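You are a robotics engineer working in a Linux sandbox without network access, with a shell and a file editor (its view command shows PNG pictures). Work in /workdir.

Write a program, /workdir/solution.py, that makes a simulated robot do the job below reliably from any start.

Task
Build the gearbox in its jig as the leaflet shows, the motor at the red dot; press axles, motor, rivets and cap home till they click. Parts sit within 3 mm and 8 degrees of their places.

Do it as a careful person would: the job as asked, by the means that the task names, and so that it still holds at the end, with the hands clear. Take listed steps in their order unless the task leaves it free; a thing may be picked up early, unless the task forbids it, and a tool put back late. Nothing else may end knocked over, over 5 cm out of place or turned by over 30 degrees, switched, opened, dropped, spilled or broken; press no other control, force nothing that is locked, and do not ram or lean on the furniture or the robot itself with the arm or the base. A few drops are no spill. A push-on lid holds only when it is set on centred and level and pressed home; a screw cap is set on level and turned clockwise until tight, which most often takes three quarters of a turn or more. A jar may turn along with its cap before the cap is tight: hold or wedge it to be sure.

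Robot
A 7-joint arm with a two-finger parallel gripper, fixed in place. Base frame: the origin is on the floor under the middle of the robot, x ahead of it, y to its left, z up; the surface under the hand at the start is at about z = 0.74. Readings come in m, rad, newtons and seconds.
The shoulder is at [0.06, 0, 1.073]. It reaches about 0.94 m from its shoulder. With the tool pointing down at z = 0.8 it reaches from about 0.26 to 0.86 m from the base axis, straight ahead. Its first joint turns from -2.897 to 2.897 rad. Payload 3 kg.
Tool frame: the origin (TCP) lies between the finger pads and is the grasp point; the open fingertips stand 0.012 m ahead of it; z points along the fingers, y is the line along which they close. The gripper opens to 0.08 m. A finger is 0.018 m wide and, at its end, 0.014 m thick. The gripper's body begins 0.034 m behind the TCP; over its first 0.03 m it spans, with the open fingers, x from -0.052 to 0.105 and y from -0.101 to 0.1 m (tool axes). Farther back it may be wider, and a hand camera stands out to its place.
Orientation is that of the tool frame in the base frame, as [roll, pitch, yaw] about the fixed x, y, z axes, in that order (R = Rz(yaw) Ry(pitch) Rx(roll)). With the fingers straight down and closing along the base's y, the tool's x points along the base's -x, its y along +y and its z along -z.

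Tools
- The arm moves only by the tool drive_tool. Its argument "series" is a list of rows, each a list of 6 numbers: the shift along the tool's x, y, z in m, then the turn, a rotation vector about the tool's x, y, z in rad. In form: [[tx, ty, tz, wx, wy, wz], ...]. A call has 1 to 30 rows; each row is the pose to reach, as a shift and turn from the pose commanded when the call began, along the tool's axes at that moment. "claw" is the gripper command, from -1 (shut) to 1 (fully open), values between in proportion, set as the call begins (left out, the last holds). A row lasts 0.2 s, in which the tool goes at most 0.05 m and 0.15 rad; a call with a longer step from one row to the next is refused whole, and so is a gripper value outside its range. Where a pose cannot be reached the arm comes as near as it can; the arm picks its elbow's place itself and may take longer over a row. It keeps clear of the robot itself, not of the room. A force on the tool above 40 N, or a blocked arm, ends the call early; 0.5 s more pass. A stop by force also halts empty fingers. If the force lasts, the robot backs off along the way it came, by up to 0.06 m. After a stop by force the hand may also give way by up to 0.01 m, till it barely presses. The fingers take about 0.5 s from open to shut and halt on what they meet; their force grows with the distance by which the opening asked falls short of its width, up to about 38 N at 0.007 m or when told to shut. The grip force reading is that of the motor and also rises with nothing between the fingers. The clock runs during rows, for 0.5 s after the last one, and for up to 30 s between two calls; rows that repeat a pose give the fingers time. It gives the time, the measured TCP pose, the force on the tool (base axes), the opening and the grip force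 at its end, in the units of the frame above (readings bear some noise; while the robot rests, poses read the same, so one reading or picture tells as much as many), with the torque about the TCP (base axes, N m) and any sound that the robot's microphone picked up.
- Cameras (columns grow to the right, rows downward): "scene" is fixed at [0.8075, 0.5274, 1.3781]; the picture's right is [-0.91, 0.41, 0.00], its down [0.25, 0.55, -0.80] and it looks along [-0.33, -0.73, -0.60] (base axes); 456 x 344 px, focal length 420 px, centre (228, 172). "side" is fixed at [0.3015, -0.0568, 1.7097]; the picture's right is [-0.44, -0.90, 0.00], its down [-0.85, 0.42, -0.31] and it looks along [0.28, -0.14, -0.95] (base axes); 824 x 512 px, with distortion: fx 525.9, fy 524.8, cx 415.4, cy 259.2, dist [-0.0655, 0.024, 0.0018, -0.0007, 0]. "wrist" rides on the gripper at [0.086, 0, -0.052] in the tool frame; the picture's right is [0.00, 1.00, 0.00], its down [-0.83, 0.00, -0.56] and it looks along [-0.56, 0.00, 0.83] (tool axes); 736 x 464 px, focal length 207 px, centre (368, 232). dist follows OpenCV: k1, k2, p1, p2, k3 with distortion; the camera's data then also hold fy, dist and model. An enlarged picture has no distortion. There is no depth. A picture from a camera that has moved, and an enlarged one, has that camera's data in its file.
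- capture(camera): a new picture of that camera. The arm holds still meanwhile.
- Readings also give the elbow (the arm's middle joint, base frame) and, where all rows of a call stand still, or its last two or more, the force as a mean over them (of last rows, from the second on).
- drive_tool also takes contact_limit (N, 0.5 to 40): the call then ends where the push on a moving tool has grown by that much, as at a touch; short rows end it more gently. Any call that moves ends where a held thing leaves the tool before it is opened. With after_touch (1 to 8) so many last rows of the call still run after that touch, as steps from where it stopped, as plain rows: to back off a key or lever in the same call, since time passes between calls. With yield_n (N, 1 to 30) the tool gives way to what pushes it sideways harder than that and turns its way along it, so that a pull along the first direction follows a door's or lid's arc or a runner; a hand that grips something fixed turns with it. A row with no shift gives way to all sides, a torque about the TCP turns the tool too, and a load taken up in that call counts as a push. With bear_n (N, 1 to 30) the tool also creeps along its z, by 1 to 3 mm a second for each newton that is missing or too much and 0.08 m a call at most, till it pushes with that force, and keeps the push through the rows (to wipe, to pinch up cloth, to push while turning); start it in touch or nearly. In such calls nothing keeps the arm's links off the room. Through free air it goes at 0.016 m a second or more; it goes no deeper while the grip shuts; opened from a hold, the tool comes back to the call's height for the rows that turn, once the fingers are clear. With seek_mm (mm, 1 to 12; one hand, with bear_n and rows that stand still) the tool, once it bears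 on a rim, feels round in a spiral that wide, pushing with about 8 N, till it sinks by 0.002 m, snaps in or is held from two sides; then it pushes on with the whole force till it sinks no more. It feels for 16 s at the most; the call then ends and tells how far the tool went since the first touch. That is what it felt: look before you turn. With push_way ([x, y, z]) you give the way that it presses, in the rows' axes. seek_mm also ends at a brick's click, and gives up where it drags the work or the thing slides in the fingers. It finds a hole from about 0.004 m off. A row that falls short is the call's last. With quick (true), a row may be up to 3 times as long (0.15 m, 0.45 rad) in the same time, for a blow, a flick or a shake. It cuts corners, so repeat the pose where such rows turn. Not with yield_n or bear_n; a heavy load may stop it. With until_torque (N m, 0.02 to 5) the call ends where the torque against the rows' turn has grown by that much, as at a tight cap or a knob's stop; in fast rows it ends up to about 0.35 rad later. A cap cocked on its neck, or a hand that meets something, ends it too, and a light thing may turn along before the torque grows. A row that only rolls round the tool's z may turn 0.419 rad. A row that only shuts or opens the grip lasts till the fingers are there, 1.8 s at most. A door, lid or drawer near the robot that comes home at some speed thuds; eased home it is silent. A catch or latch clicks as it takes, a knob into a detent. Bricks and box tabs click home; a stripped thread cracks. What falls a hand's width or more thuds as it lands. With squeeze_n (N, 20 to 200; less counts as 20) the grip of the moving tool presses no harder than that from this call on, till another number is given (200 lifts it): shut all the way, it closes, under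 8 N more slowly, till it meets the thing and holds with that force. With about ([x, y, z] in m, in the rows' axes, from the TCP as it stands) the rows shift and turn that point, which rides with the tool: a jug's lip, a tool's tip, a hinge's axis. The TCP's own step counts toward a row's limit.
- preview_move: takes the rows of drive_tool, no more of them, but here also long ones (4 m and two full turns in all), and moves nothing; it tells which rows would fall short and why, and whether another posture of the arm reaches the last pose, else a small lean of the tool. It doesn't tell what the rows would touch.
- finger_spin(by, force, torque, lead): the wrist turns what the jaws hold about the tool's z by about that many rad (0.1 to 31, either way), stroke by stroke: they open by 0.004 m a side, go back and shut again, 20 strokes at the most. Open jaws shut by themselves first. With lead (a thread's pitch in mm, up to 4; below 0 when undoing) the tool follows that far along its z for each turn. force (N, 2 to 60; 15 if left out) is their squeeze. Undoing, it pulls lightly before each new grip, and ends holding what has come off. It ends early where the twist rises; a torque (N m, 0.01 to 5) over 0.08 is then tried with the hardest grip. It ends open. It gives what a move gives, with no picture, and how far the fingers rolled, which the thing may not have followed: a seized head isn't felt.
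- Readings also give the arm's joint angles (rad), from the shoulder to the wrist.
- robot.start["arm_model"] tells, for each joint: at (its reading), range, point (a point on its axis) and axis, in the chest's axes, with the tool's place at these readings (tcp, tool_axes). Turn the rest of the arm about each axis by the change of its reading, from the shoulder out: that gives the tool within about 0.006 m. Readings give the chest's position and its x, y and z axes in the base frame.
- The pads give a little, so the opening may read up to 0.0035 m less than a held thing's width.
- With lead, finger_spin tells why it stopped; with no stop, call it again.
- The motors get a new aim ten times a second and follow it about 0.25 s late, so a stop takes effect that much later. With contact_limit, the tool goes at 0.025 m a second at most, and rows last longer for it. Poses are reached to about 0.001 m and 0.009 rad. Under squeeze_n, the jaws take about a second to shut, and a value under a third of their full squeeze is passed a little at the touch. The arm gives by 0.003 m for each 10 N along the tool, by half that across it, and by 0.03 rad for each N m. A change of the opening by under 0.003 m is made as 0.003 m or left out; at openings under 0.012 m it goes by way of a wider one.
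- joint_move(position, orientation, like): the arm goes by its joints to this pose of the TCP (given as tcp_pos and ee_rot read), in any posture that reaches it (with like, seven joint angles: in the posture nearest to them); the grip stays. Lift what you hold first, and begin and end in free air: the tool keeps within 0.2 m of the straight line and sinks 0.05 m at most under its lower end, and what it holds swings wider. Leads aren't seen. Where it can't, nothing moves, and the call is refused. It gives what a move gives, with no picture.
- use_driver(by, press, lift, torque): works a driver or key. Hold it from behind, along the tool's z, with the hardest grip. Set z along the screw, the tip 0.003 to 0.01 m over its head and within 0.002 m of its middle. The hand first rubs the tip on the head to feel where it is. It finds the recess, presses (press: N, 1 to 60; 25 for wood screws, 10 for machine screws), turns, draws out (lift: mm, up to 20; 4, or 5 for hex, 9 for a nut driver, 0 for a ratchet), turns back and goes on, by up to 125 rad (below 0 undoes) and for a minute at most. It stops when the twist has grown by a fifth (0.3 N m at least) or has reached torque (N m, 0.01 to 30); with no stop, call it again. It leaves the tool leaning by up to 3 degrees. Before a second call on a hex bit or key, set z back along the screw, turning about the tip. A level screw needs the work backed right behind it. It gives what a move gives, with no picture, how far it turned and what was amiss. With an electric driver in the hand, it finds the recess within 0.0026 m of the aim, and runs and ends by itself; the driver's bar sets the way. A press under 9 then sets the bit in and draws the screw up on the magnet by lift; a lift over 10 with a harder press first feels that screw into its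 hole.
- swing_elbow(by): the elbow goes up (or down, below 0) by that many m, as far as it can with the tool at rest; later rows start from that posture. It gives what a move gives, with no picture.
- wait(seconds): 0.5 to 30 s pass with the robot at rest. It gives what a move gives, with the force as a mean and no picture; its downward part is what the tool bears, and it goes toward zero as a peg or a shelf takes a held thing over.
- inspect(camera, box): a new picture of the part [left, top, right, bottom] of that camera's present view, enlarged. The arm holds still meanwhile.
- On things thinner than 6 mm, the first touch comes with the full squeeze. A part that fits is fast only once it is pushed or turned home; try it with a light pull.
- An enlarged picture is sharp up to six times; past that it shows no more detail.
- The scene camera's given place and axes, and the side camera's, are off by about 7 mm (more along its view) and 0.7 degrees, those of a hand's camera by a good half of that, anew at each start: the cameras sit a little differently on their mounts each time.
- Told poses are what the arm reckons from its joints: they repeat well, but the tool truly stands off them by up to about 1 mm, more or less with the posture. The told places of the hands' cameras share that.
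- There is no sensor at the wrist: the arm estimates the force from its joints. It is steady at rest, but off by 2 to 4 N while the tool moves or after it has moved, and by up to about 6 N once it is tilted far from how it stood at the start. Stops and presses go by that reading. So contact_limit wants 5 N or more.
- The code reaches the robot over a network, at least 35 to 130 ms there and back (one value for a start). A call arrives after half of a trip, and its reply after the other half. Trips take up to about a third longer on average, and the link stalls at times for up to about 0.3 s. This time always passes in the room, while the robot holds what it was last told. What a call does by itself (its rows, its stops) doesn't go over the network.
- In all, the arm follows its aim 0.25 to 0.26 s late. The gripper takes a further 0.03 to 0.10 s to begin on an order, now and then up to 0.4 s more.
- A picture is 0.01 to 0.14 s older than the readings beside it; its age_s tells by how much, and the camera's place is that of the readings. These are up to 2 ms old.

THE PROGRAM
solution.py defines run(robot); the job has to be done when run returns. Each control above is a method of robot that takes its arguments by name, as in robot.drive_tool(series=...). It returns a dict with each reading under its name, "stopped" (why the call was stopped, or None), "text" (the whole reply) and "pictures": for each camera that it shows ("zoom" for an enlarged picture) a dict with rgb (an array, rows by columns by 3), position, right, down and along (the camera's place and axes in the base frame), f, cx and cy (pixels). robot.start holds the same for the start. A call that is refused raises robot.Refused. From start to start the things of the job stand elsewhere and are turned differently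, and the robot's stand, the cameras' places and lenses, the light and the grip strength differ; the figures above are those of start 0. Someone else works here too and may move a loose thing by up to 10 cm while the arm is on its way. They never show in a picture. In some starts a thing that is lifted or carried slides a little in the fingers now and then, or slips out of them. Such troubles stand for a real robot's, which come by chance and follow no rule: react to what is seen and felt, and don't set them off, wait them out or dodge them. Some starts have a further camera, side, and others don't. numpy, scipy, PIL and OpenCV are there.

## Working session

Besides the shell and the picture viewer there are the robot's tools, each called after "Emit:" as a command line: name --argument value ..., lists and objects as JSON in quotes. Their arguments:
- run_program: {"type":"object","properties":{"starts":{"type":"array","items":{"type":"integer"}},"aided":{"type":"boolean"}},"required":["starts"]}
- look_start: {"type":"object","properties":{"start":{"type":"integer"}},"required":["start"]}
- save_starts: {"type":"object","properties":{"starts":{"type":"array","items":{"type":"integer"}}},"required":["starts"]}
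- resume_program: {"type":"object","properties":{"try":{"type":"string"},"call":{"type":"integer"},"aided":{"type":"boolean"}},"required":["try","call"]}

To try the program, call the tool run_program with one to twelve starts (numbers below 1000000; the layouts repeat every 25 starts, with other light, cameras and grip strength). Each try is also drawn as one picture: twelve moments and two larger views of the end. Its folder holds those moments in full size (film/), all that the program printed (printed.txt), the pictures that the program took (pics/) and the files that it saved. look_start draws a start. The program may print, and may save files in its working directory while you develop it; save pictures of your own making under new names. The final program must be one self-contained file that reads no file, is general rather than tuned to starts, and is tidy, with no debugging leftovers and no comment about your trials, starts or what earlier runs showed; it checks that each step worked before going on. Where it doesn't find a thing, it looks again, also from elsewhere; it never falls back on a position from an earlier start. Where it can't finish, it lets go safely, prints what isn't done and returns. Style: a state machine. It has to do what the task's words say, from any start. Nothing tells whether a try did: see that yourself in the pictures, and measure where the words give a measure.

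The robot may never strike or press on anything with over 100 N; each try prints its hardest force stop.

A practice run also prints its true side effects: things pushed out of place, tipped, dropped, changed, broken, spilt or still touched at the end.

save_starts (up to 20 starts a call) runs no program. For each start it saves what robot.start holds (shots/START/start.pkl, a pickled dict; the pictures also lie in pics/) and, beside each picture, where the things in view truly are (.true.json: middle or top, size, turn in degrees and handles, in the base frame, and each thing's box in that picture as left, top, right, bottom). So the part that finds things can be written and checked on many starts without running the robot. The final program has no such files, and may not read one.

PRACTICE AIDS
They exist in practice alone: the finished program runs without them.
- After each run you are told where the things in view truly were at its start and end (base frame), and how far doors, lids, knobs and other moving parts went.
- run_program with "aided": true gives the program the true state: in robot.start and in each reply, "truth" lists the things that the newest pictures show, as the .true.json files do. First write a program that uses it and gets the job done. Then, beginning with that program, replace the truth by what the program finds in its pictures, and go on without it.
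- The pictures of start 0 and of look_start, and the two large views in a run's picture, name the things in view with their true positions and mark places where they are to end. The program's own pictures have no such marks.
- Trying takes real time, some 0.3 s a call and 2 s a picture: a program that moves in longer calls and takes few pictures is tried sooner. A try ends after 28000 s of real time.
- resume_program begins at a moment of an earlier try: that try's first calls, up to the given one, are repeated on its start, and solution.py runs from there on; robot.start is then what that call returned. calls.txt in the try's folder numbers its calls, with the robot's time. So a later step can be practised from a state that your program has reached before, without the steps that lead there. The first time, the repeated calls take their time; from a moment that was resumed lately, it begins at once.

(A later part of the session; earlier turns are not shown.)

```bash
cd /workdir && cat src/h_find.py src/e_arm.py
```

```text
# ---------------------------------------------------------------- finding large things

TABLE = 0.74
FIELD = (-560, 360), (-520, 260)        # the part of the bench that is searched, in mm from the board


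def grid(T, xs, ys, cell, z=0.0):
    """Points over a rectangle that is given in mm in the frame T."""
    x, y = np.meshgrid(np.arange(*xs, cell), np.arange(*ys, cell))
    return apply(T, np.dstack([x, y, 0 * x + z]) * MM)


def shares(views, masks, points):
    """In what share of the views that show them the points lie in the masks."""
    total, count = 0.0, 0.01
    for view, mask in zip(views, masks):
        pixels = view.project(points)
        shown = view.holds(pixels)
        total, count = total + shown * sample(mask.astype(np.float32), pixels), count + shown
    return (total / count).astype(np.float32)


def best_rectangle(inside, around, halves, cell, step):
    """Where a rectangle best fills one map and is framed by another: score, row and column, angle."""
    reach = int((math.hypot(*halves) + 30) / cell)
    x, y = np.meshgrid(*[np.arange(-reach, reach + 1) * cell] * 2)
    best = (-np.inf,)
    for angle in np.arange(0, 180, step) * DEG:
        outside = np.maximum(np.abs(x * math.cos(angle) + y * math.sin(angle)) - halves[0],
                             np.abs(y * math.cos(angle) - x * math.sin(angle)) - halves[1])
        score = sum(cv2.filter2D(values, -1, (kernel / kernel.sum()).astype(np.float32), borderType=cv2.BORDER_CONSTANT)
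                    for values, kernel in ((inside, outside < 0), (around, (outside > 0) & (outside < 20))))
        best = max(best, (float(score.max()), np.unravel_index(score.argmax(), score.shape), angle))
    return best


def spot_board(views, frame, xs, ys, cell, step):
    """The beige board on its green mat, with its y pointing away from the robot: a score up to 2 and a pose."""
    points = grid(frame, xs, ys, cell, 4)
    colours = [chroma(view.rgb) for view in views]
    beige = shares(views, [(r > -0.03) & (r < 0.3) & (b > -0.5) & (b < -0.12) & (v > 60) for r, b, v in colours], points)
    mat = shares(views, [(r < -0.45) & (b > -0.35) & (b < 0.15) for r, b, _ in colours], points)
    score, index, angle = best_rectangle(1.2 * beige, 0.8 * (mat - beige), (155, 85), cell, step)
    x, y, _ = points[index]
    angle += heading(frame)
    return score, flat_pose(x, y, TABLE, angle + math.pi * (np.cross(direction(angle), (x, y, 0))[2] < 0))


def spot_slab(kind, views, board, others):
    """The jig, the case or the plate: the share of its edges that were met, and its pose."""
    level, rise = {JIG: (8, 0), CASE: (8, 0), PLATE: (12, 9)}[kind]
    points = grid(board, *FIELD, 3, level)
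    inside = shares(views, [evidence(view, kind.shape.colours[0], others).clip(0) for view in views], points)
    _, index, angle = best_rectangle(inside, -inside, kind.shape.corners.max(0)[:2] / MM, 3, 4)
    fits = []
    for turn in (0, math.pi):
        T = flat_pose(*points[index][:2], board[2, 3] + rise * MM, heading(board) + angle + turn)
        T, _ = fit_pose(views, kind, T, (6, 6, 6, 0.01, 0.01, 5), (4, 2.5, 1.5))
        lean = 0.01 if kind is JIG else 3
        T, met = fit_pose(views, kind, T, (2, 2, 2, lean, lean, 2), (1.5, 1, 0.6, 0.4))
        dot = shares(views, [view.mask("red") for view in views], at(T, *RED_DOT)[None, None]).item() if kind is JIG else 0
        fits.append((met + dot, met, T))
    return max(fits, key=first)[1:]


class Clutter:
    """How high everything stands that is not of the kit: the wall, the leaflet, jars and other jigs."""
    CELL = 4

    def __init__(self, views, board, things, least):
        """What is narrower than least (mm) and not known is left out: it may be a part."""
        self.board = board
        points = grid(board, *FIELD, self.CELL)
        y = apply(inv(board), points)[..., 1] / MM
        blocks = [block for thing in things for block in thing.blocks]
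        mats = [cv2.medianBlur(view.mask("mat"), 3) for view in views]
        ground = [mat + view.covered(blocks, 4) > 0 for mat, view in zip(mats, views)]
        blocked = cv2.morphologyEx(np.uint8(shares(views, ground, points) < 0.15), cv2.MORPH_OPEN, disc(2))
        blocked *= cv2.dilate(cv2.morphologyEx(blocked, cv2.MORPH_OPEN, disc(least / self.CELL / 2)), disc(6))
        heights = blocked * 120.0
        for z in range(114, 0, -6):
            heights[(blocked > 0) & (shares(views, ground, points + EZ * z * MM) > 0.15)] = z
        broad = cv2.dilate(cv2.morphologyEx(blocked, cv2.MORPH_OPEN, disc(11)), disc(6)) * blocked
        leaning = np.cumsum(broad * (y > -100), axis=0) * self.CELL / math.tan(LEAFLET_LEAN)
        heights = np.where(broad, np.where(y > 85, np.minimum(leaning + 4, 400), 20), heights)
        outline = np.zeros_like(blocked)
        fill_hull(outline, np.argwhere(cv2.erode(np.uint8(shares(views, mats, points) > 0.6), disc(2)))[:, ::-1])
        nearest = ndimage.distance_transform_edt(1 - outline, return_distances=False, return_indices=True)
        rows, columns = np.indices(outline.shape) - nearest
        heights[(blocked > 0) & (columns > np.maximum(0.5 * np.abs(rows), 1)) & (broad > 0)] = 400
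        self.heights = (heights * MM).astype(np.float32)

    def cells(self, points):
        return (apply(inv(self.board), points)[..., :2] / MM - (FIELD[0][0], FIELD[1][0])) / self.CELL

    def at(self, points):
        cells = self.cells(points).astype(np.float32)
        return cv2.remap(self.heights, cells[..., 0], cells[..., 1], cv2.INTER_NEAREST, borderMode=cv2.BORDER_REPLICATE)

    def mark(self, view):
        """Tells a view which of its pixels show clutter, where a part is unlikely."""
        pixels = np.dstack(np.meshgrid(*[np.arange(1.5, size, 4) for size in view.size]))
        hit = sum(self.at(view.on_level(pixels, self.board[2, 3] + z)) > z for z in np.arange(0, 50, 8) * MM)
        view.weight = 1 - 0.65 * np.float32(cv2.resize(cv2.dilate(np.uint8(hit), disc(2)), view.size) > 0)
        return view


# ---------------------------------------------------------------- finding small parts

PATCH = 96


def evidence(view, colours, others, centre=None):
    """1 where a view shows the colours and -1 where not; 0 where other things explain either."""
    alike, before = [], []
    for thing in others:
        for block, shown in zip(thing.blocks, thing.kind.shape.colours):
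            if set(shown) & set(colours):
                alike.append(block)
            if centre is not None and block[:, 2].max() > centre[2] - 3 * MM and \
                    np.linalg.norm((block - view.eye)[:, :2], axis=1).min() < distance(centre[:2], view.eye[:2]):
                before.append(block)
    hand = [apply(T, block) for shape, T in view.hand if shape is FINGER for block in shape.blocks]
    mask = view.mask(*colours)
    return mask * view.weight * ~view.covered(alike + hand, 2) - (1 - mask) * ~view.covered(before + hand)


class Patch:
    """A small square of a view round a place, in which poses of a part are scored by its colours and edges."""

    def __init__(self, view, kind, centre, reach, others):
        self.view, self.kind, self.centre = view, kind, centre
        self.cell = (2 * (kind.radius + reach) + 6 * MM) / PATCH
        self.scale = (centre - view.eye) @ view.pose[:3, 2] / (view.f * self.cell)
        self.origin = view.project(centre) - PATCH / 2 / self.scale
        self.paints = sorted(set(kind.shape.colours) - {MIRROR}) + [MIRROR]
        layers = []
        for colours in self.paints[:-1]:
            shown = self.cut(evidence(view, colours, others, centre))
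            layers += [shown, np.maximum(shown, 0)]
        level = np.log(self.cut(view.light, cv2.BORDER_REPLICATE) + 0.004)
        dx, dy = (cv2.Sobel(level, -1, *order) / 8 for order in ((1, 0), (0, 1)))
        power = (dx ** 2 + dy ** 2).sum(2)
        weight = 1 / (power + 0.002 + 4 * np.percentile(power, 30))
        layers += [cv2.GaussianBlur(part.sum(2) * weight, (0, 0), 0.8) for part in (dx ** 2 - dy ** 2, 2 * dx * dy)]
        self.layers = np.array(layers, np.float32)
        self.spectra = fft.rfft2(self.layers)

    def cut(self, image, border=cv2.BORDER_CONSTANT):
        if self.scale < 0.7:
            image = cv2.blur(image, (2 * int(0.5 / self.scale) + 1,) * 2)
        warp = np.column_stack([np.eye(2), -self.origin]) * self.scale
        return cv2.warpAffine(image, warp, (PATCH, PATCH), borderMode=border)

    def pixels(self, points):
        return (self.view.project(points) - self.origin) * self.scale

    def kernels(self, T):
        shape = self.kind.shape
        drawn = np.zeros((PATCH, PATCH), np.uint8)
        blocks = [(apply(T, block), colours) for block, colours in zip(shape.blocks, shape.colours)]
        for block, colours in sorted(blocks, key=lambda b: -distance(b[0].mean(0), self.view.eye)):
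            fill_hull(drawn, self.pixels(block), 1 + self.paints.index(colours))
        if self.kind.glint and abs(T[2, 2]) < 0.75:
            x, half, *ends = self.kind.glint
            streak = [at(pose(T[:3, 3], frame_along(T[:3, 2], EZ)), x, side * half, z) for side in SIDES for z in ends]
            fill_hull(drawn, self.pixels(streak), 1 + self.paints.index(("pale",)))
        weights = np.array([(drawn == i).sum() for i in range(1, len(self.paints))]) ** 0.5
        kernels = []
        for i, weight in enumerate(weights):
            inside = (drawn == i + 1).astype(np.uint8)
            rim = (cv2.dilate(inside, disc(3 * MM / self.cell)) - inside) * (drawn != len(self.paints))
            share = weight / max(weights.sum(), 1)
            kernels += [inside * share / max(inside.sum(), 1), rim * -0.8 * share / max(rim.sum(), 1)]
        _, pixels, normals = seen_edges(self.view, shape, T, hand=False)
        cells = np.round((pixels - self.origin) * self.scale).astype(int).clip(0, PATCH - 1) @ (1, PATCH)
        for part in (normals[:, 0] ** 2 - normals[:, 1] ** 2, 2 * normals[:, 0] * normals[:, 1]):
            kernels.append(np.bincount(cells, part, PATCH ** 2).reshape(PATCH, PATCH) / (len(cells) + 1))
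        return np.array(kernels, np.float32)

    def colour_score(self, T):
        return float((self.kernels(T) * self.layers)[:-2].sum())

    def shifts(self, points):
        """For places of the part's middle, the indices into what scores() gives."""
        return np.round(self.pixels(points) - PATCH / 2).astype(int) % PATCH @ (1, PATCH)

    def scores(self, T):
        return fft.irfft2((self.spectra * fft.rfft2(self.kernels(T)).conj()).sum(0), (PATCH, PATCH)).ravel()


def attitudes(kind, leaning):
    """Turns in which a part may rest, each with a penalty for being unusual."""
    for tilt in np.arange(0, 91 if kind.flips or kind.shelf and not leaning else 181, 22.5 if leaning else 90):
        count = max(round((16 if tilt != 90 else 48 if kind is AXLE else 24) * math.sin(tilt * DEG)), 1 if kind.round else 12)
        rolls = (0, 30, 90, 150) if leaning and not kind.round and 0 < tilt < 180 else (0,)
        for turn, roll in itertools.product(np.arange(count) * 2 * math.pi / count, rolls):
            if turn < math.pi or not (kind.flips and tilt == 90):
                yield rot(EZ * turn) @ rot(EY * tilt * DEG) @ rot(EZ * roll * DEG), 0.04 * ((tilt % 90 != 0) + (roll != 0) + (tilt > 100))


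def about_middle(kind, middle, R):
    return pose(middle - R[:, 2] * kind.height / 2 * MM, R)


def neighbours(kind, T):
    """Poses near to one, which a fit may have taken for it."""
    middle, axes = at(T, z=kind.height / 2), frame_along(T[:3, 2], -EZ)
    for side, axis in itertools.product(SIDES, axes.T):
        yield moved(T, side * axis * 2.5 * MM)
    turns = [axes[:, 0] * 15, axes[:, 1] * 20] + [axes[:, 2] * roll for roll in (18, 40, 80) if not kind.round]
    for side, turn in itertools.product(SIDES, turns):
        yield about_middle(kind, middle, rot(side * turn * DEG) @ T[:3, :3])


def identify(kind, centre, views, others, floor, expected=None, close=True):
    """How a small part rests near a place: a score up to 1, and its pose."""
    reach = 12 * MM + 0.4 * kind.radius if close else 6 * MM + 0.7 * kind.radius
    others = [thing for thing in others if thing.kind.length or thing.kind is BOARD or thing.kind is JIG
              or distance(thing.middle, centre) < 0.1]
    patches = [Patch(view, kind, centre, reach, others) for view in views]
    steps = np.arange(-reach, reach, patches[0].cell * 1.5)
    places = centre + np.stack(np.meshgrid(steps, steps, steps), -1).reshape(-1, 3)
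    places = places[np.linalg.norm(places - centre, axis=1) < reach]
    shifts = [patch.shifts(places) for patch in patches]
    guesses = []
    for R, penalty in attitudes(kind, close):
        T = about_middle(kind, centre, R)
        score = sum(patch.scores(T)[index] for patch, index in zip(patches, shifts)) / len(patches) - penalty
        score -= places[:, 2] < centre[2] + floor - apply(T, kind.shape.corners)[:, 2].min() - 3 * MM
        guesses.append((score.max(), about_middle(kind, places[score.argmax()], R)))
    guesses.sort(key=lambda guess: -guess[0])
    if not close:
        return guesses[0][0] / 1.6, guesses[0][1]
    starts = [] if expected is None else [expected]
    for _, T in guesses:
        if all(angle_between(T[:3, 2], other[:3, 2]) > 20 * DEG or other is expected for other in starts):
            starts.append(T)
    solids = [thing.solid for thing in others]

    def fitted(T, lean=12.0, bonus=0.0):
        T, met = fit_pose(views, kind, T, (2, 2, 2, lean, lean, 12), (1.2, 0.8, 0.5, 0.35, 0.25), solids)
        return 0.6 * met + 0.4 * np.mean([patch.colour_score(T) for patch in patches]) + bonus, T

    best, before = max(map(fitted, starts[:4]), key=first), 0.0
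    if best[0] < 0.75:
        best = max(best, *map(fitted, starts[4:10]), key=first)
    while max(before + 0.015, 0.3) < best[0] < 0.75:
        before, best = best[0], max(best, *map(fitted, neighbours(kind, best[1])), key=first)
    plumb = settled(kind, best[1], 15)
    return max(best, fitted(plumb, 0.01, 0.02), key=first) if abs(plumb[2, 2]) > 0.9999 else best


def likely_places(kind, views, board, others, levels, count):
    """The places where the views agree best on a part's colours."""
    colours = kind.shape.colours[0]
    masks = [evidence(view, colours, others).clip(0) for view in views]
    pinions = [evidence(view, kind.shape.colours[-1], others).clip(0) for view in views if kind is MOTOR]
    size = {AXLE: 1.5, GEAR: 12, OUTPUT: 12}.get(kind, 0.3 * min(kind.width, kind.height))
    maps = []
    for z in levels:
        share = shares(views, masks, grid(board, *FIELD, 1.5, z))
        score = cv2.GaussianBlur(share ** 2, (0, 0), size / 1.5) - 0.8 * cv2.GaussianBlur(share, (0, 0), kind.radius / MM)
        if pinions:
            brass = shares(views, pinions, grid(board, *FIELD, 1.5, z))
            score = np.maximum(score, cv2.GaussianBlur(brass ** 2, (0, 0), 1.5) - cv2.GaussianBlur(brass, (0, 0), 8))
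        maps.append(score)
    best, level = np.max(maps, 0), np.argmax(maps, 0)
    for _ in range(count):
        row, column = np.unravel_index(best.argmax(), best.shape)
        if best[row, column] < 0.05:
            return
        yield at(board, FIELD[0][0] + 1.5 * column, FIELD[1][0] + 1.5 * row, levels[level[row, column]])
        cv2.circle(best, (int(column), int(row)), round(kind.radius / MM / 1.5) + 1, 0, -1)


def nearest_views(views, point, count):
    shown = [view for view in views if view.holds(view.project(point), 15)]
    return sorted(shown, key=lambda view: distance(view.eye, point))[:count]


def find_parts(kind, count, views, board, others, levels, doubted):
    """The likeliest parts of a small kind in views of the whole field, best first; doubted places count for less."""
    found = []
    for place in likely_places(kind, views, board, others, levels, 2 * count + 8):
        near = nearest_views(views, place, 3)
        if near:
            score, T = identify(kind, place, near, others, board[2, 3], close=False)
            middle = at(T, z=kind.height / 2)
            doubts = (len(near) < 2) + sum(distance(middle, other) < kind.radius + 4 * MM for other in doubted)
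            covered = any(other.kind.width and other.hides(middle[None], middle + EZ)[0] for other in others)
            axis = apply(T, np.outer(np.linspace(0, kind.height * MM, 7), EZ))[None]
            weight = np.mean([sample(view.weight, view.project(axis)) for view in near])
            if score > 0.15 and not covered:
                found.append(Thing(kind, T, min(score, 0.99) * weight * 0.55 ** doubts))
    chosen = []
    for part in sorted(found, key=lambda part: -part.score):
        if all(distance(part.middle, other.middle) > 1.1 * kind.radius for other in chosen):
            chosen.append(part)
    return chosen
# ---------------------------------------------------------------- the arm

DOWN = np.diag([-1.0, 1.0, -1.0])


def turn_matrices(axis, angles):
    K = np.cross(np.eye(3), axis)
    return np.eye(3) + np.sin(angles)[:, None, None] * K + (1 - np.cos(angles))[:, None, None] * (K @ K)


def tool_axes(yaw, lean=(0.0, 0.0, 0.0)):
    """The fingers point down, with the camera on the side of -x turned by yaw; then the tool turns by lean."""
    return rot(lean) @ rot(EZ * yaw) @ DOWN


def yaw_and_lean(R):
    across = np.cross(-EZ, R[:3, 2])
    lean = unit(across) * angle_between(-EZ, R[:3, 2])
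    return heading(rot(-lean) @ R[:3, :3] @ DOWN), lean


class Kinematics:
    """The arm's joints, from the model that the robot gives of itself."""

    def __init__(self, start):
        model = start["arm_model"]
        chest = pose(start["chest position"], np.array(start["chest axes"]).T)
        self.rest = np.array(model["at"])
        self.limits = np.array(model["range"])
        self.points = apply(chest, model["point"])
        self.axes = unit(np.array(model["axis"]) @ chest[:3, :3].T)
        self.tool = chest @ pose(model["tcp"], Rotation.from_matrix(np.array(model["tool_axes"]).T).as_matrix())
        self.shoulder = self.points[0]

    def forward(self, q):
        """The tool's axes and place, and each joint's point and axis, for rows of joint angles."""
        R, p = np.tile(np.eye(3), (len(q), 1, 1)), np.zeros((len(q), 3))
        points, axes = [], []
        for point, axis, angles in zip(self.points, self.axes, (q - self.rest).T):
            points.append(R @ point + p)
            axes.append(R @ axis)
            R = R @ turn_matrices(axis, angles)
            p = points[-1] - R @ point
        return R @ self.tool[:3, :3], R @ self.tool[:3, 3] + p, np.stack(points, 1), np.stack(axes, 1)

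    def bearing(self, p):
        return np.arctan2(p[..., 1] - self.shoulder[1], p[..., 0] - self.shoulder[0])

    def solve(self, goals):
        """Joint angles with the elbow up, their least distance from a limit, and the joints' points."""
        goals = np.asarray(goals)
        bearing = self.bearing(goals[:, :3, 3] - 0.2 * goals[:, :3, 2])
        q = np.tile([0.0, 0.5, 0.0, 1.7, 0.0, 0.95, 0.0], (len(goals), 1))
        q[:, 0] = bearing
        q[:, 6] = bearing - np.arctan2(-goals[:, 1, 0] - goals[:, 0, 1], goals[:, 1, 1] - goals[:, 0, 0])
        free = [0, 1, 3, 4, 5, 6]
        for _ in range(16):
            R, p, points, axes = self.forward(q)
            miss = np.hstack([goals[:, :3, 3] - p,
                              0.3 * Rotation.from_matrix(goals[:, :3, :3] @ R.transpose(0, 2, 1)).as_rotvec()])
            J = np.concatenate([np.cross(axes, p[:, None] - points), 0.3 * axes], 2)[:, free]
            step = np.linalg.solve(J @ J.transpose(0, 2, 1) + 1e-4 * np.eye(6), J @ miss[..., None])[..., 0]
            q[:, free] += step / np.maximum(1, np.abs(step).max(1, keepdims=True) / 0.4)
            q[:, 3] = np.maximum(q[:, 3], 0.5)
        middle = self.limits.mean(1)
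        q = middle + wrap(q - middle)
        room = np.minimum(q - self.limits[:, 0], self.limits[:, 1] - q).min(1)
        room = np.minimum(room, q[:, 3] - 0.55)
        return q, np.where(np.linalg.norm(miss, axis=1) < 1e-3, room, -1.0), points


class Arm:
    """Moves the tool through poses in the base frame and keeps track of the pose that it aims at."""

    def __init__(self, robot):
        self.robot = robot
        self.joints = Kinematics(robot.start)
        self.reading = robot.start
        self.aim = self.pose
        self.doubt = 1.0
        self.clicked = False    # whether a part has snapped in since this was last cleared
        self.popped = False     # whether a part has come out of its snap since then

    @property
    def pose(self):
        return pose(self.reading["tcp_pos"], Rotation.from_euler("xyz", self.reading["ee_rot"]).as_matrix())

    @property
    def gap(self):
        return self.reading["finger_gap"]

    def drive(self, poses, gap=None, loaded=False, **options):
        """One call through the poses; tells why it was stopped, if it was."""
        steps = [inv(self.aim) @ T for T in poses]
        if gap is not None:
            options["claw"] = float(np.clip(gap / 0.04 - 1, -1, 1))
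        self.reading = self.robot.drive_tool(series=[[*S[:3, 3], *rotvec(S)] for S in steps], **options)
        for sound in re.findall("snap|click|pop", str(self.reading.get("heard"))):
            self.popped |= sound == "pop" and not self.clicked
            self.clicked = sound != "pop"
        stopped, now = self.reading["stopped"], self.pose
        pressed = loaded or "contact_limit" in options
        if not stopped and not pressed and self.off(poses[-1]) > 1:
            stopped = "fell short"
        if stopped:
            self.aim, self.doubt = now, 2.0
        elif pressed:
            self.aim = poses[-1]
        else:
            share = self.doubt / (self.doubt + 1)
            error = np.r_[now[:3, 3] - poses[-1][:3, 3], rotvec(now @ inv(poses[-1]))]
            self.aim, self.doubt = nudged(poses[-1], share * error), share + 0.03
        return stopped

    def off(self, T):
        """How far the tool stands from a pose, as a share of what is usual at most."""
        now = self.pose
        return max(distance(now[:3, 3], T[:3, 3]) / (3 * MM), np.linalg.norm(rotvec(now @ inv(T))) / (1.5 * DEG))

    def follow(self, poses, **options):
        poses = [T for a, b in zip([self.aim, *poses], poses) for T in line_between(a, b, 0.045)]
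        while poses:
            turned = np.cumsum([np.linalg.norm(rotvec(inv(a) @ b)) for a, b in zip([self.aim] + poses, poses)])
            count = min(30, int((turned < 2.8).sum()))
            stopped = self.drive(poses[:count], **options)
            if stopped:
                return stopped
            poses = line_between(self.aim, poses[count], 0.045) + poses[count + 1:] if poses[count:] else []
        return None

    def path(self, goals, speed=0.04):
        """Evenly timed poses from the present aim through the goals, setting off and arriving gently."""
        stations = [self.aim, *goals]
        q = self.joints.solve(stations)[0]
        q[0] = self.reading["joint angles"]
        knots = []
        for T, angles in zip(stations, q):
            yaw, lean = yaw_and_lean(T)
            unwound = angles[0] + angles[2] - angles[6]
            offset = T[:3, 3] - self.joints.shoulder
            knots.append([math.hypot(*offset[:2]), self.joints.bearing(T[:3, 3]), offset[2],
                          unwound + wrap(yaw - unwound), *lean[:2]])
        knots = np.array(knots)
        change = np.diff(knots, axis=0)
        shift = np.hypot(np.hypot(change[:, 0], change[:, 2]), change[:, 1] * np.maximum(knots[1:, 0], knots[:-1, 0]))
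        turn = np.abs(change[:, 3]) + np.linalg.norm(change[:, 4:], axis=1)
        rows = np.maximum(np.maximum(shift / speed, turn / 0.135), 1e-3)
        times = np.r_[0, np.cumsum(rows)]
        count = math.ceil(times[-1])
        even = np.linspace(0, times[-1], count + 1)
        eased = np.convolve(np.r_[0, even, times[-1], times[-1]], [0.25, 0.5, 0.25], "valid")
        poses = []
        for t in eased:
            reach, bearing, height, yaw, *lean = (np.interp(t, times, column) for column in knots.T)
            poses.append(pose(self.joints.shoulder + reach * direction(bearing) + height * EZ, tool_axes(yaw, (*lean, 0))))
        return poses

    def move(self, *goals, speed=0.04, rest=0, **options):
        poses = self.path(goals, speed)
        return self.follow(poses + poses[-1:] * rest, **options)

    def creep(self, goal, limit=8.0, step=1.0 * MM):
        """Goes straight to a pose in short rows; stops at a touch."""
        return self.follow(line_between(self.aim, goal, step), contact_limit=limit)

    @property
    def contorted(self):
        """Whether the elbow has swung far out or the wrist has flipped over."""
        q = self.reading["joint angles"]
        return abs(q[2]) > 1.1 or q[5] < 0.05 and abs(q[4]) > 1.1

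    @property
    def wrist_bend(self):
        """The turn of the tool that would straighten a wrist which is bent backward."""
        q = np.array([self.reading["joint angles"]])
        return self.joints.forward(q)[3][0, 5] * max(-q[0, 5], 0.0)

    def unwind(self, T):
        """Goes to a pose by the joints, into the usual posture. Tells whether it could."""
        try:
            self.reading = self.robot.joint_move(position=T[:3, 3].tolist(), like=self.joints.solve([T])[0][0].tolist(),
                                                 orientation=Rotation.from_matrix(T[:3, :3]).as_euler("xyz").tolist())
        except self.robot.Refused:
            return False
        self.aim, self.doubt = self.pose, 2.0
        return not self.reading["stopped"]

    def press(self, force, travel):
        """Presses down till it clicks, has gone so far or bears with the force; then takes the load off.

        Under a load the tool gives way upward and outward, so the aim goes down and inward.
        """
        start, top, unloaded = self.aim, self.pose[2, 3], self.reading["force"][2]
        inward = -direction(self.joints.bearing(start[:3, 3]))
        depth = sunk = 0.0
        for _ in range(9):
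            missing = force - (self.reading["force"][2] - unloaded)
            if missing < 1.5 or self.clicked or sunk > travel:
                break
            depths = depth + min(0.35 * missing, 4.0) * MM * np.array([0.3, 0.65, 1, 1])
            if self.drive([moved(start, 0.25 * (d - sunk) * inward - d * EZ) for d in depths], loaded=True):
                return top - self.pose[2, 3]
            depth, sunk = depths[-1], top - self.pose[2, 3]
        self.drive([moved(start, -sunk * EZ)] * 2, loaded=True)
        return sunk

    def grip(self, gap):
        return self.drive([self.aim], gap=gap, loaded=True)
```

```bash
cd /workdir && cat src/d_view.py src/g_eyes.py; cat build.py; cat dev/harness.py 2>/dev/null | head -120; ls dev
```

```text
# ---------------------------------------------------------------- pictures and model fitting

# The usual ln(red / green), ln(blue / green) and brightness of each colour, then how widely each varies.
COLOURS = (
    ("mat", -0.83, -0.10, 65, 0.22, 0.13, 0.55),
    ("mat", -0.42, -0.10, 75, 0.13, 0.08, 0.40),
    ("beige", 0.11, -0.26, 130, 0.07, 0.08, 0.42),
    ("beige", 0.15, -0.32, 55, 0.08, 0.09, 0.35),
    ("pale", 0.02, -0.08, 160, 0.07, 0.07, 0.40),
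    ("dark", 0.0, -0.03, 38, 0.15, 0.11, 0.42),
    ("sky", -0.27, 0.11, 144, 0.08, 0.07, 0.35),
    ("orange", 0.73, -1.15, 170, 0.17, 0.35, 0.50),
    ("red", 1.15, -0.10, 150, 0.35, 0.17, 0.50),
    ("yellow", 0.18, -1.35, 165, 0.09, 0.35, 0.45),
    ("brass", 0.25, -0.75, 140, 0.08, 0.20, 0.50),
    ("blue", -0.55, 0.59, 130, 0.20, 0.18, 0.50),
    ("green", -0.88, -0.68, 95, 0.25, 0.16, 0.45))
BOARD_RGB = (160, 144, 113)


def chroma(rgb):
    """Logarithms of red and of blue over green, and the brightness."""
    logs = np.log(rgb.astype(np.float32) + 4)
    return logs[..., 0] - logs[..., 1], logs[..., 2] - logs[..., 1], rgb.max(-1)


def fill_hull(image, pixels, value=1):
    outline = cv2.convexHull(np.round(np.clip(pixels, -1e4, 1e4) * 16).astype(np.int32))
    cv2.fillConvexPoly(image, outline, value, shift=4)


def disc(radius):
    return cv2.getStructuringElement(cv2.MORPH_ELLIPSE, (2 * round(radius) + 1,) * 2)


class View:
    """One picture with the camera that took it."""

    def __init__(self, picture):
        self.rgb = picture["rgb"]
        self.size = self.rgb.shape[1::-1]
        self.f = picture["f"]
        self.centre = np.array([picture["cx"], picture["cy"]]) - 0.5
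        axes = np.column_stack([picture["right"], picture["down"], picture["along"]])
        self.told = pose(picture["position"], Rotation.from_matrix(axes).as_matrix())
        self.pose = self.told
        self.hand = []
        self.gains = np.ones(3, np.float32)
        self.weight = np.float32(1)     # how much each pixel counts in the search for parts

    @cached_property
    def light(self):
        return cv2.GaussianBlur((self.rgb.astype(np.float32) / 255) ** 2.2, (0, 0), 0.7)

    @cached_property
    def labels(self):
        red, blue, bright = chroma(cv2.GaussianBlur(self.rgb.astype(np.float32), (0, 0), 0.9) * self.gains)
        level = np.log(bright + 1)
        return np.argmin([((red - r) / dr) ** 2 + ((blue - b) / db) ** 2 + ((level - math.log(v)) / dv) ** 2
                          + 2 * math.log(dr * db * dv) for _, r, b, v, dr, db, dv in COLOURS], 0).astype(np.uint8)

    def mask(self, *colours):
        return np.array([row[0] in colours for row in COLOURS], np.float32)[self.labels]

    def covered(self, blocks, grow=1):
        """Which pixels some convex blocks cover."""
        image = np.zeros(self.size[::-1], np.uint8)
        for block in blocks:
            if ((block - self.eye) @ self.pose[:3, 2]).min() > 5 * MM:
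                fill_hull(image, self.project(block))
        return cv2.dilate(image, disc(grow)) > 0

    @property
    def eye(self):
        return self.pose[:3, 3]

    def pixels(self, in_camera):
        return self.f * in_camera[..., :2] / np.maximum(in_camera[..., 2:], 1e-4) + self.centre

    def project(self, points):
        return self.pixels(apply(inv(self.pose), points))

    def rays(self, pixels):
        flat = (np.asarray(pixels, float) - self.centre) / self.f
        return np.concatenate([flat, np.ones_like(flat[..., :1])], -1) @ self.pose[:3, :3].T

    def on_level(self, pixels, z):
        rays = self.rays(pixels)
        return self.eye + rays * ((z - self.eye[2]) / np.minimum(rays[..., 2:], -1e-3))

    def holds(self, pixels, margin=2):
        return ((pixels > margin) & (pixels < np.array(self.size) - 1 - margin)).all(-1)

    def unchanged(self, earlier, z):
        """Which pixels look as they did in an earlier view from the same place."""
        pixels = np.dstack(np.meshgrid(*map(np.arange, self.size)))
        then = sample(earlier.light, earlier.project(self.on_level(pixels, z)))
        then *= np.median(self.light[::4, ::4] / (then[::4, ::4] + 1e-4), axis=(0, 1))
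        least, most = cv2.erode(then, disc(2)) / 1.25 - 0.004, cv2.dilate(then, disc(2)) * 1.25 + 0.004
        return cv2.erode(np.uint8(((self.light > least) & (self.light < most)).all(-1)), disc(1)) > 0


def sample(image, pixels):
    pixels = np.ascontiguousarray(pixels, np.float32)
    return cv2.remap(image, pixels[..., 0], pixels[..., 1], cv2.INTER_LINEAR, borderMode=cv2.BORDER_REPLICATE)


def seen_edges(view, shape, T, others=(), camera=None, hand=True):
    """The edge points of a shape at T that a view shows, with their pixels and their normals there."""
    camera = view.pose if camera is None else camera
    eye = apply(inv(T), camera[:3, 3])
    points, tangents = shape.edges(eye)
    to_camera = inv(camera) @ T
    pixels = view.pixels(apply(to_camera, points))
    keep = view.holds(pixels, 4) & ~shape.hides(points, eye)
    for other, place in itertools.chain(view.hand if hand else (), others):
        relative = inv(place) @ T
        keep[keep] = ~other.hides(apply(relative, points[keep]), apply(relative, eye), 0.2 * MM)
    points, pixels = points[keep], pixels[keep]
    along = view.pixels(apply(to_camera, points + 1e-4 * tangents[keep])) - pixels
    length = np.linalg.norm(along, axis=1)
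    keep = length > 0.25 * 1e-4 * view.f / np.linalg.norm(eye - points, axis=1)
    return points[keep], pixels[keep], (along / length[:, None])[keep][:, ::-1] * (1, -1)


def edge_peaks(view, pixels, normals, reach, count=4):
    """The strongest edges along each normal: their offsets in pixels, and their strengths from 0 to 1."""
    step = max(0.5, reach / 24)
    offsets = np.arange(-math.ceil(reach / step) - 2, math.ceil(reach / step) + 3) * step
    line = pixels[:, None] + offsets[None, :, None] * normals[:, None]
    across = (normals[:, ::-1] * (1, -1))[:, None]
    colour = sum(sample(view.light, line + side * across) for side in (-2, -1, 0, 1, 2)) / 5
    colour = cv2.GaussianBlur(colour, (5, 1), 0.9)
    change = np.linalg.norm(colour[:, 2:] - colour[:, :-2], axis=2) / min(step, 1.0)
    level = colour[:, 1:-1].mean(2) + 1e-4
    relative = change / (2.2 * (level + 0.08 * level ** 0.55))
    left, middle, right = change[:, :-2], change[:, 1:-1], change[:, 2:]
    height = np.where((middle >= left) & (middle > right), relative[:, 1:-1], 0)
    best = np.argsort(-height, axis=1)[:, :count]
    left, middle, right, height = (np.take_along_axis(a, best, 1) for a in (left, middle, right, height))
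    shift = 0.5 * (left - right) / np.minimum(left - 2 * middle + right, -1e-6)
    floor = 0.035 + 1.5 * np.percentile(relative, 25)
    strength = height ** 3 / (height ** 3 + floor ** 3) * (0.7 + 0.3 * height / (height.max(1, keepdims=True) + 1e-6))
    return offsets[best + 2] + np.clip(shift, -1, 1) * step, strength


def fit_edges(scene, start, spread, widths):
    """Fits parameters so that model edges meet picture edges.

    scene(x) lists (view, shape, pose, others, camera pose); start and spread are the prior; widths are
    the search widths in mm, round by round. Returns the parameters and the share of edges that were met.
    """
    x = np.array(start, float)
    spread = np.asarray(spread, float)
    met = 0.0
    for width in widths:
        items = scene(x)
        probes = [scene(x + 1e-5 * e) for e in np.eye(len(x))]
        groups = []
        for k, (view, shape, T, others, camera) in enumerate(items):
            points, pixels, normals = seen_edges(view, shape, T, others, camera)
            if len(points) < 4:
                continue
            scale = view.f * MM / np.median(apply(inv(camera) @ T, points)[:, 2])
            sigma = max(width * scale, 1.0)
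            slopes = [((view.pixels(apply(inv(p[k][4]) @ p[k][2], points)) - pixels) * normals).sum(1) / 1e-5
                      for p in probes]
            groups.append((np.column_stack(slopes), *edge_peaks(view, pixels, normals, 2.5 * sigma),
                           np.full(len(points), sigma)))
        if not groups:
            return x, 0.0
        J, peaks, strength, sigma = (np.concatenate(g) for g in zip(*groups))
        step = np.zeros(len(x))
        for _ in range(4):
            miss = peaks - (J @ step)[:, None]
            likely = strength * np.exp(-0.5 * (miss / sigma[:, None]) ** 2)
            weights = likely / (likely.sum(1, keepdims=True) + 0.25)
            total = weights.sum(1) / sigma ** 2
            A = J.T @ (J * total[:, None]) + np.diag(spread ** -2.0)
            b = J.T @ ((weights * peaks).sum(1) / sigma ** 2) + (start - x) / spread ** 2
            step = np.linalg.solve(A, b)
        x = x + step
        met = float(likely.max(1).mean())
    return x, met


def fit_pose(views, kind, T, spread, widths, others=(), axes=np.eye(3)):
    """Fits a thing's pose; spread is the prior in mm and degrees, along and about the axes.

    How large a thing looks tells its distance only to a hundredth, so a lone camera may move along its view.
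    A gear's teeth are fitted too, but how they stand is no part of its pose.
    """
    centre = at(T, z=kind.height / 2)
    spread = np.r_[np.array(spread[:3]) * MM, np.array(spread[3:]) * DEG,
                   0.01 if len(views) == 1 else 1e-6, 5 * DEG if kind.toothed else 1e-6]

    def placed(x):
        return pose(centre + axes @ x[:3], rot(axes @ x[3:6])) @ moved(T, -centre)

    def scene(x):
        return [(v, kind.toothed or kind.shape, placed(x) @ flat_pose(0, 0, 0, x[7]), others,
                 moved(v.pose, x[6] * (centre - v.eye))) for v in views]

    x, met = max((fit_edges(scene, np.r_[np.zeros(7), phase * DEG], spread, widths)
                  for phase in np.arange(0, max(kind.pitch, 1), 3.34)), key=second)
    return placed(x), met


# ---------------------------------------------------------------- the hand's camera

def finger_poses(tool, gap):
    return [tool @ pose((0, side * gap / 2, 0), np.column_stack([side * EY, EZ, side * EX])) for side in SIDES]


def finger_edges(gap):
    """The edges of the fingertips that show best, in the tool's frame."""
    shape = Shape(0.5)
    for side, ends in itertools.product(SIDES, (
            ((8, 1.5, 10.3), (8, 12.5, 10.3)), ((8.75, 9.35, -5), (8.75, 9.35, 8)), ((8.75, 14.2, -5), (8.75, 14.15, 7)),
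            ((8.75, 2, -5.5), (8.75, 8, -5.5)), ((-8.75, 1.5, -5.5), (-8.75, 7.5, -5.5)), ((7, 8.1, -5.5), (-7, 8.1, -5.5)))):
        shape.line(*((x, side * (y + gap / 2 / MM), z) for x, y, z in ends))
    return shape


class Eyes:
    """Takes pictures with the wrist camera and knows how that camera truly sits on the hand."""

    def __init__(self, robot, arm):
        self.robot, self.arm = robot, arm
        self.lens = View(robot.start["pictures"]["wrist"])
        self.mount = inv(arm.pose) @ self.lens.told
        self.fix = np.eye(4)
        self.gains = np.ones(3, np.float32)
        self.adopt(self.lens)

    def camera(self, tool):
        return tool @ self.mount @ self.fix

    def adopt(self, view):
        view.tool = view.told @ inv(self.mount)
        view.gap = self.arm.gap
        view.hand = [(FINGER, T) for T in finger_poses(view.tool, view.gap)] + [(PALM, view.tool)]
        return self.correct(view)

    def correct(self, view):
        view.pose = view.told @ self.fix
        view.gains = self.gains
        return view

    def look(self, points, margin=0.0):
        """An enlarged picture that shows the points with a margin (m) round them."""
        local = apply(inv(self.camera(self.arm.pose)), np.atleast_2d(points))
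        pixels, size = self.lens.pixels(local) + 0.5, np.array(self.lens.size)
        span = np.ptp(pixels, axis=0) + 2 * margin * self.lens.f / np.median(local[:, 2])
        span = size * np.clip((span / size).max(), 1 / 6, 1)
        corner = np.clip((pixels.min(0) + pixels.max(0) - span) / 2, 0, size - span)
        reply = self.robot.inspect(camera="wrist", box=[*map(float, corner), *map(float, corner + span)])
        return self.adopt(View(reply["pictures"]["zoom"]))

    def look_down(self):
        """The part of the picture that is free of the hand."""
        width, height = self.lens.size
        box = np.array([0.206 * width, 0.037 * height, 0.794 * width, 0.625 * height])
        return self.adopt(View(self.robot.inspect(camera="wrist", box=box.tolist())["pictures"]["zoom"]))

    def look_at_fingers(self):
        view = self.look(np.vstack([apply(T, FINGER.blocks[0]) for T in finger_poses(self.arm.pose, self.arm.gap)]), 0.012)
        view.hand = []
        return view

    def fit_place(self, views):
        """Finds the camera's place on the hand from the fingers in a narrow and a wide opening."""
        shapes = [finger_edges(view.gap) for view in views]

        def scene(x, count=len(views)):
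            return [(v, s, v.tool, (), v.told @ pose(x, self.fix[:3, :3])) for v, s in zip(views[:count], shapes)]

        best = (self.fix[:3, 3], 0.0)
        for shift in sorted(itertools.product(range(-12, 13, 3), range(-12, 13, 3), (0, -8, 8)), key=np.linalg.norm):
            fit = fit_edges(lambda x: scene(x, 1), self.fix[:3, 3] + np.array(shift) * MM, [5 * MM] * 3, (2, 1.2, 0.7, 0.4))
            best = max(best, fit, key=second)
            if best[1] > 0.8:
                break
        self.fix[:3, 3], met = fit_edges(scene, best[0], [5 * MM] * 3, (1.5, 1, 0.6, 0.4, 0.25, 0.15))
        return met

    def fit_turn(self, views, things, widths):
        """Finds the camera's turn on the hand from things that lie flat, and corrects their poses."""
        def poses(x):
            return [nudged(thing.pose, np.r_[step[:3], 0, 0, step[3]]) for thing, step in zip(things, x[3:].reshape(-1, 4))]

        def scene(x):
            fix = nudged(self.fix, np.r_[0, 0, 0, x[:3]])
            return [(v, thing.kind.shape, T, (), v.told @ fix) for thing, T in zip(things, poses(x)) for v in views]

        spread = np.r_[[0.5 * DEG] * 3, [8 * MM, 8 * MM, 4 * MM, 3 * DEG] * len(things)]
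        x, met = fit_edges(scene, np.zeros(len(spread)), spread, widths)
        self.fix = nudged(self.fix, np.r_[0, 0, 0, x[:3]])
        for thing, T in zip(things, poses(x)):
            thing.pose = T
        for view in views:
            self.correct(view)
        return met

    def balance(self, views, board):
        """Sets the colour gains from the board's known colour."""
        points = grid(board.pose, (-140, 140), (-40, 30), 4, 6)
        seen = np.vstack([sample(v.rgb, v.project(points))[v.holds(v.project(points))] for v in views])
        self.gains[:] = BOARD_RGB / np.median(seen, axis=0)
"""build.py            -> dev/sol.py only (src + harness)
build.py dev [NAME=value ...] -> also solution.py with the harness ; build.py final -> solution.py without it"""
import glob,sys,re
src=''.join(open(f).read() for f in sorted(glob.glob('/workdir/src/*.py')))
har=open('/workdir/dev/harness.py').read()
open('/workdir/dev/sol.py','w').write(src+har)
if len(sys.argv)>1:
    for a in sys.argv[2:]:
        k,v=a.split('=',1); har=re.sub(rf'^{k} = .*$',f'{k} = {v if v.isdigit() else repr(v)}',har,flags=re.M)
    open('/workdir/solution.py','w').write(src+(har if sys.argv[1]=='dev' else ''))


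# ---- development harness (not part of the final program)
import pickle, time, os, sys, traceback, io
np.set_printoptions(precision=2, suppress=True, linewidth=170)
_G = globals()
def _named():
    d = {}
    for k, v in list(_G.items()):
        if isinstance(v, (Kind, Shape, Step)) or isinstance(v, type) and v.__module__ == __name__: d[k] = v
        if k in ('SLEEVES', 'STEPS'):
            for i, x in enumerate(v): d[f'{k}{i}'] = x
    return d
def snap_dump(job, path):
    import copy
    ids = {id(v): k for k, v in _named().items()}; ids[id(job.robot)] = 'robot'
    for views in (job.first_views, job.views):
        if views:
            if not hasattr(views[0], 'file'):
                views[0].file = os.path.basename(path)[:4] + '.views'; vs = [copy.copy(v) for v in views]
                for v in vs: [v.__dict__.pop(k, 0) for k in ('light', 'labels')]; v.weight = np.float32(1); v.hand = []; v.rgb = cv2.imencode('.png', v.rgb)[1]
                pickle.dump([v.__dict__ for v in vs], open('snaps/' + views[0].file, 'wb')); views[0].file = os.path.abspath('snaps/' + views[0].file)
            ids[id(views)] = views[0].file
    class P(pickle.Pickler):
        def persistent_id(self, o): return ids.get(id(o))
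    lens = job.eyes.lens; rgb = lens.rgb; lens.rgb = None; rd = job.arm.reading; job.arm.reading = {k: v for k, v in rd.items() if k != 'pictures'}
    with open(path, 'wb') as f: P(f).dump(job)
    lens.rgb = rgb; job.arm.reading = rd
def snap_load(path, robot):
    d = _named(); d['robot'] = robot
    class U(pickle.Unpickler):
        def persistent_load(self, k):
            if k not in d:
                d[k] = [View.__new__(View) for _ in range(9)]; f = os.path.dirname(path) + '/' + os.path.basename(k)
                f = f if os.path.exists(f) else max(__import__('glob').glob(os.path.dirname(path) + '/../../*' + os.path.dirname(path)[:-6].split('_')[-1] + '/snaps/' + os.path.basename(k)))
                for v, s in zip(d[k], pickle.load(open(f, 'rb'))): v.__dict__.update(s); v.rgb = cv2.imdecode(v.rgb, 1)
                d[k][0].__dict__.pop('file', 0)
            return d[k]
    job = U(open(path, 'rb')).load()
    for o, k, v in ((job, 'first_views', []), (job, 'views', []), (job, 'mislaid', set()), (job.bench, 'spares', {}), (job.bench, 'failed', [])):
        if o and not hasattr(o, k): setattr(o, k, v)
    return job
class Recorder:
    def __init__(s, robot, n=0): s._r, s.start, s.Refused, s.n, s.log, s.t = robot, robot.start, robot.Refused, n, {}, 0
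    def __getattr__(s, name):
        def call(**kw):
            r = getattr(s._r, name)(**kw); s.n += 1; s.t = r.get('time', s.t)
            keep = dict(r)
            if r.get('pictures'): keep['pictures'] = {c: {k: v for k, v in p.items() if k != 'rgb'} for c, p in r['pictures'].items()}
            s.log[s.n] = (name, kw, keep)
            if name == 'joint_move': LOG(f"    #{s.n} joint_move {r.get('stopped')} q={np.array(r['joint angles'])}")
            if name == 'drive_tool' and (r.get('stopped') or r.get('heard') or 'bear_n' in kw or r['force'][2] > 6):
                LOG(f"    #{s.n} {[f'{k}={v}' for k, v in kw.items() if k not in ('series', 'push_way')]} {str(r.get('stopped') or '')[:40][11:]} {r.get('heard') or ''} p={np.array(r['tcp_pos'])*1000} F={np.round(r['force'])} {r.get('the tool went since the first touch') or ''}")
            return r
        return call
_LOG = []
def LOG(*a): _LOG.append(' '.join(map(str, a)))
def describe(job):
    p = job.part
    if not p or not job.bench: return ''
    s = f"{p.kind.name} b={apply(inv(job.bench.board.pose), p.middle) / MM} t{tilt_of(p.pose) / DEG:.0f}"
    if p.kind is job.step.kind:
        o = job.offset_from_seat()
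        if o[0] < 10: s += f" seat{np.array(o)}"
    return s
_fit_pose, _identify = fit_pose, identify
_quiet = [0]
def fit_pose(views, kind, T, *a, **k):
    R, met = _fit_pose(views, kind, T, *a, **k)
    if not _quiet[0]: LOG(f"    fit {kind.name} met={met:.2f} d={(at(R, z=kind.height/2) - at(T, z=kind.height/2)) / MM} r={rotvec(R @ inv(T)) / DEG}")
    return R, met
def identify(kind, centre, *a, **k):
    _quiet[0] += 1; s, T = _identify(kind, centre, *a, **k); _quiet[0] -= 1
    if k.get('close', True): LOG(f"    identify {kind.name} score={s:.2f} d={(at(T, z=kind.height/2) - centre) / MM} tilt={tilt_of(T) / DEG:.0f}")
    return s, T
_fih = Job.find_in_hand
def find_in_hand(self, view):
    b = self.held; n = len(_LOG); _fih(self, view); mets = [l.split('met=')[1][:4] for l in _LOG[n:]]; del _LOG[n:]; z = self.part.kind.height / 2
    LOG(f"    hand {' '.join(mets)} d={(at(self.held, z=z) - at(b, z=z)) / MM} r={rotvec(self.held @ inv(b)) / DEG}")
Job.find_in_hand = find_in_hand
_register = Bench.register
def register(self, views, fixture):
    C, met = _register(self, views, fixture); c = fixture.pose[:3, 3]
    LOG(f"    register met={met:.2f} d={(apply(C, c) - c) / MM} r={heading(C) / DEG:.2f}"); return C, met
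Bench.register = register
def traced(job, state, robot, save=True):
    if save: snap_dump(job, f'snaps/{robot.n:04d}_{state.name}.pkl')
    t = time.process_time(); n = robot.n; at_ = len(_LOG)
    nxt = job.enter(state)
    extra = ''
    if state is State.PLAN and job.move:
        m = job.move; put = m.spot @ inv(m.part) @ m.tool; c = inv(m.tool) @ m.part
        extra = f" goal={m.goal.name} cost={m.cost:.1f} w={m.width:.1f} rough={m.rough} tilt {angle_between(m.tool[:3, 2], -EZ) / DEG:.0f}->{angle_between(put[:3, 2], -EZ) / DEG:.0f} lift={(m.spot[2, 3] - m.goal.seat[2, 3]) / MM:.1f} mid={at(c, z=job.part.kind.height / 2) / MM}"
    if state is State.PICK: extra = f" gap={job.arm.gap / MM:.1f}"
    if state in (State.SURVEY, State.SEARCH) and job.bench:
        extra = ' ' + '; '.join(f"{p.kind.name}{np.round(apply(inv(job.bench.board.pose), p.middle) / MM).astype(int)}{f'{p.score:.2f}'[1:] if p.score < 1 else ''}" for p in job.bench.loose) + f" fix={job.eyes.fix[:3, 3] / MM}{rotvec(job.eyes.fix) / DEG}"
    _LOG.insert(at_, f"[{n}] {state.name}->{nxt.name} {describe(job)}{extra} q3={job.arm.reading['joint angles'][2]:.2f} cpu={time.process_time() - t:.1f} t={robot.t:.0f}")
    return nxt
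RESUME = None
STOP_AFTER = 99
def run(robot):
    os.makedirs('snaps', exist_ok=True); t0 = time.process_time(); counts = Counter()
    if RESUME:
        robot = Recorder(robot, int(os.path.basename(RESUME)[:4])); job = snap_load(RESUME, robot); state = State[os.path.basename(RESUME)[5:-4]]
    else:
        pickle.dump(robot.start, open('start.pkl', 'wb')); robot = Recorder(robot); job = Job(robot); state = State.SURVEY
    try:
        while state is not State.DONE:
            counts[state.name] += 1
            state = traced(job, state, robot)
            open('trace.txt', 'w').write('\n'.join(_LOG) + '\n')
            if job.bench and len(job.bench.built) >= STOP_AFTER and state is State.CHOOSE: state = State.FINISH
    except Exception:
        LOG(traceback.format_exc()); print(traceback.format_exc()[-500:])
    open('trace.txt', 'w').write('\n'.join(_LOG) + '\n'); pickle.dump(robot.log, open('log.pkl', 'wb'))
    print('built', len(job.bench.built) if job.bench else 0, 'cpu', round(time.process_time() - t0), {k: counts[k] for k in ('SEARCH', 'LOCATE', 'PICK', 'PRESS')})
__pycache__
an.py
cl.py
dims.py
dl.py
e1.py
e2.py
ed.py
exp.py
fix0.pkl
fix100.pkl
fv.py
harness.py
mt.py
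off.py
pv.py
rp.py
sol.py
t10.py
t11.py
t12.py
t13.py
t14.py
t15.py
t16.py
t2.py
t20.py
t21.py
t22.py
t23.py
t24.py
t25.py
t26.py
t27.py
t28.py
t29.py
t3.py
t30.py
t31.py
t32.py
t33.py
t34.py
t35.py
t36.py
t4.py
t40.py
t41.py
t42.py
t43.py
t44.py
t45.py
t46.py
t5.py
t6.py
t7.py
t8.py
t9.py
t_ik.py
t_motor.py
tr.sh
truth.py
v1.py
x1.py
x2.py
x3.py
```

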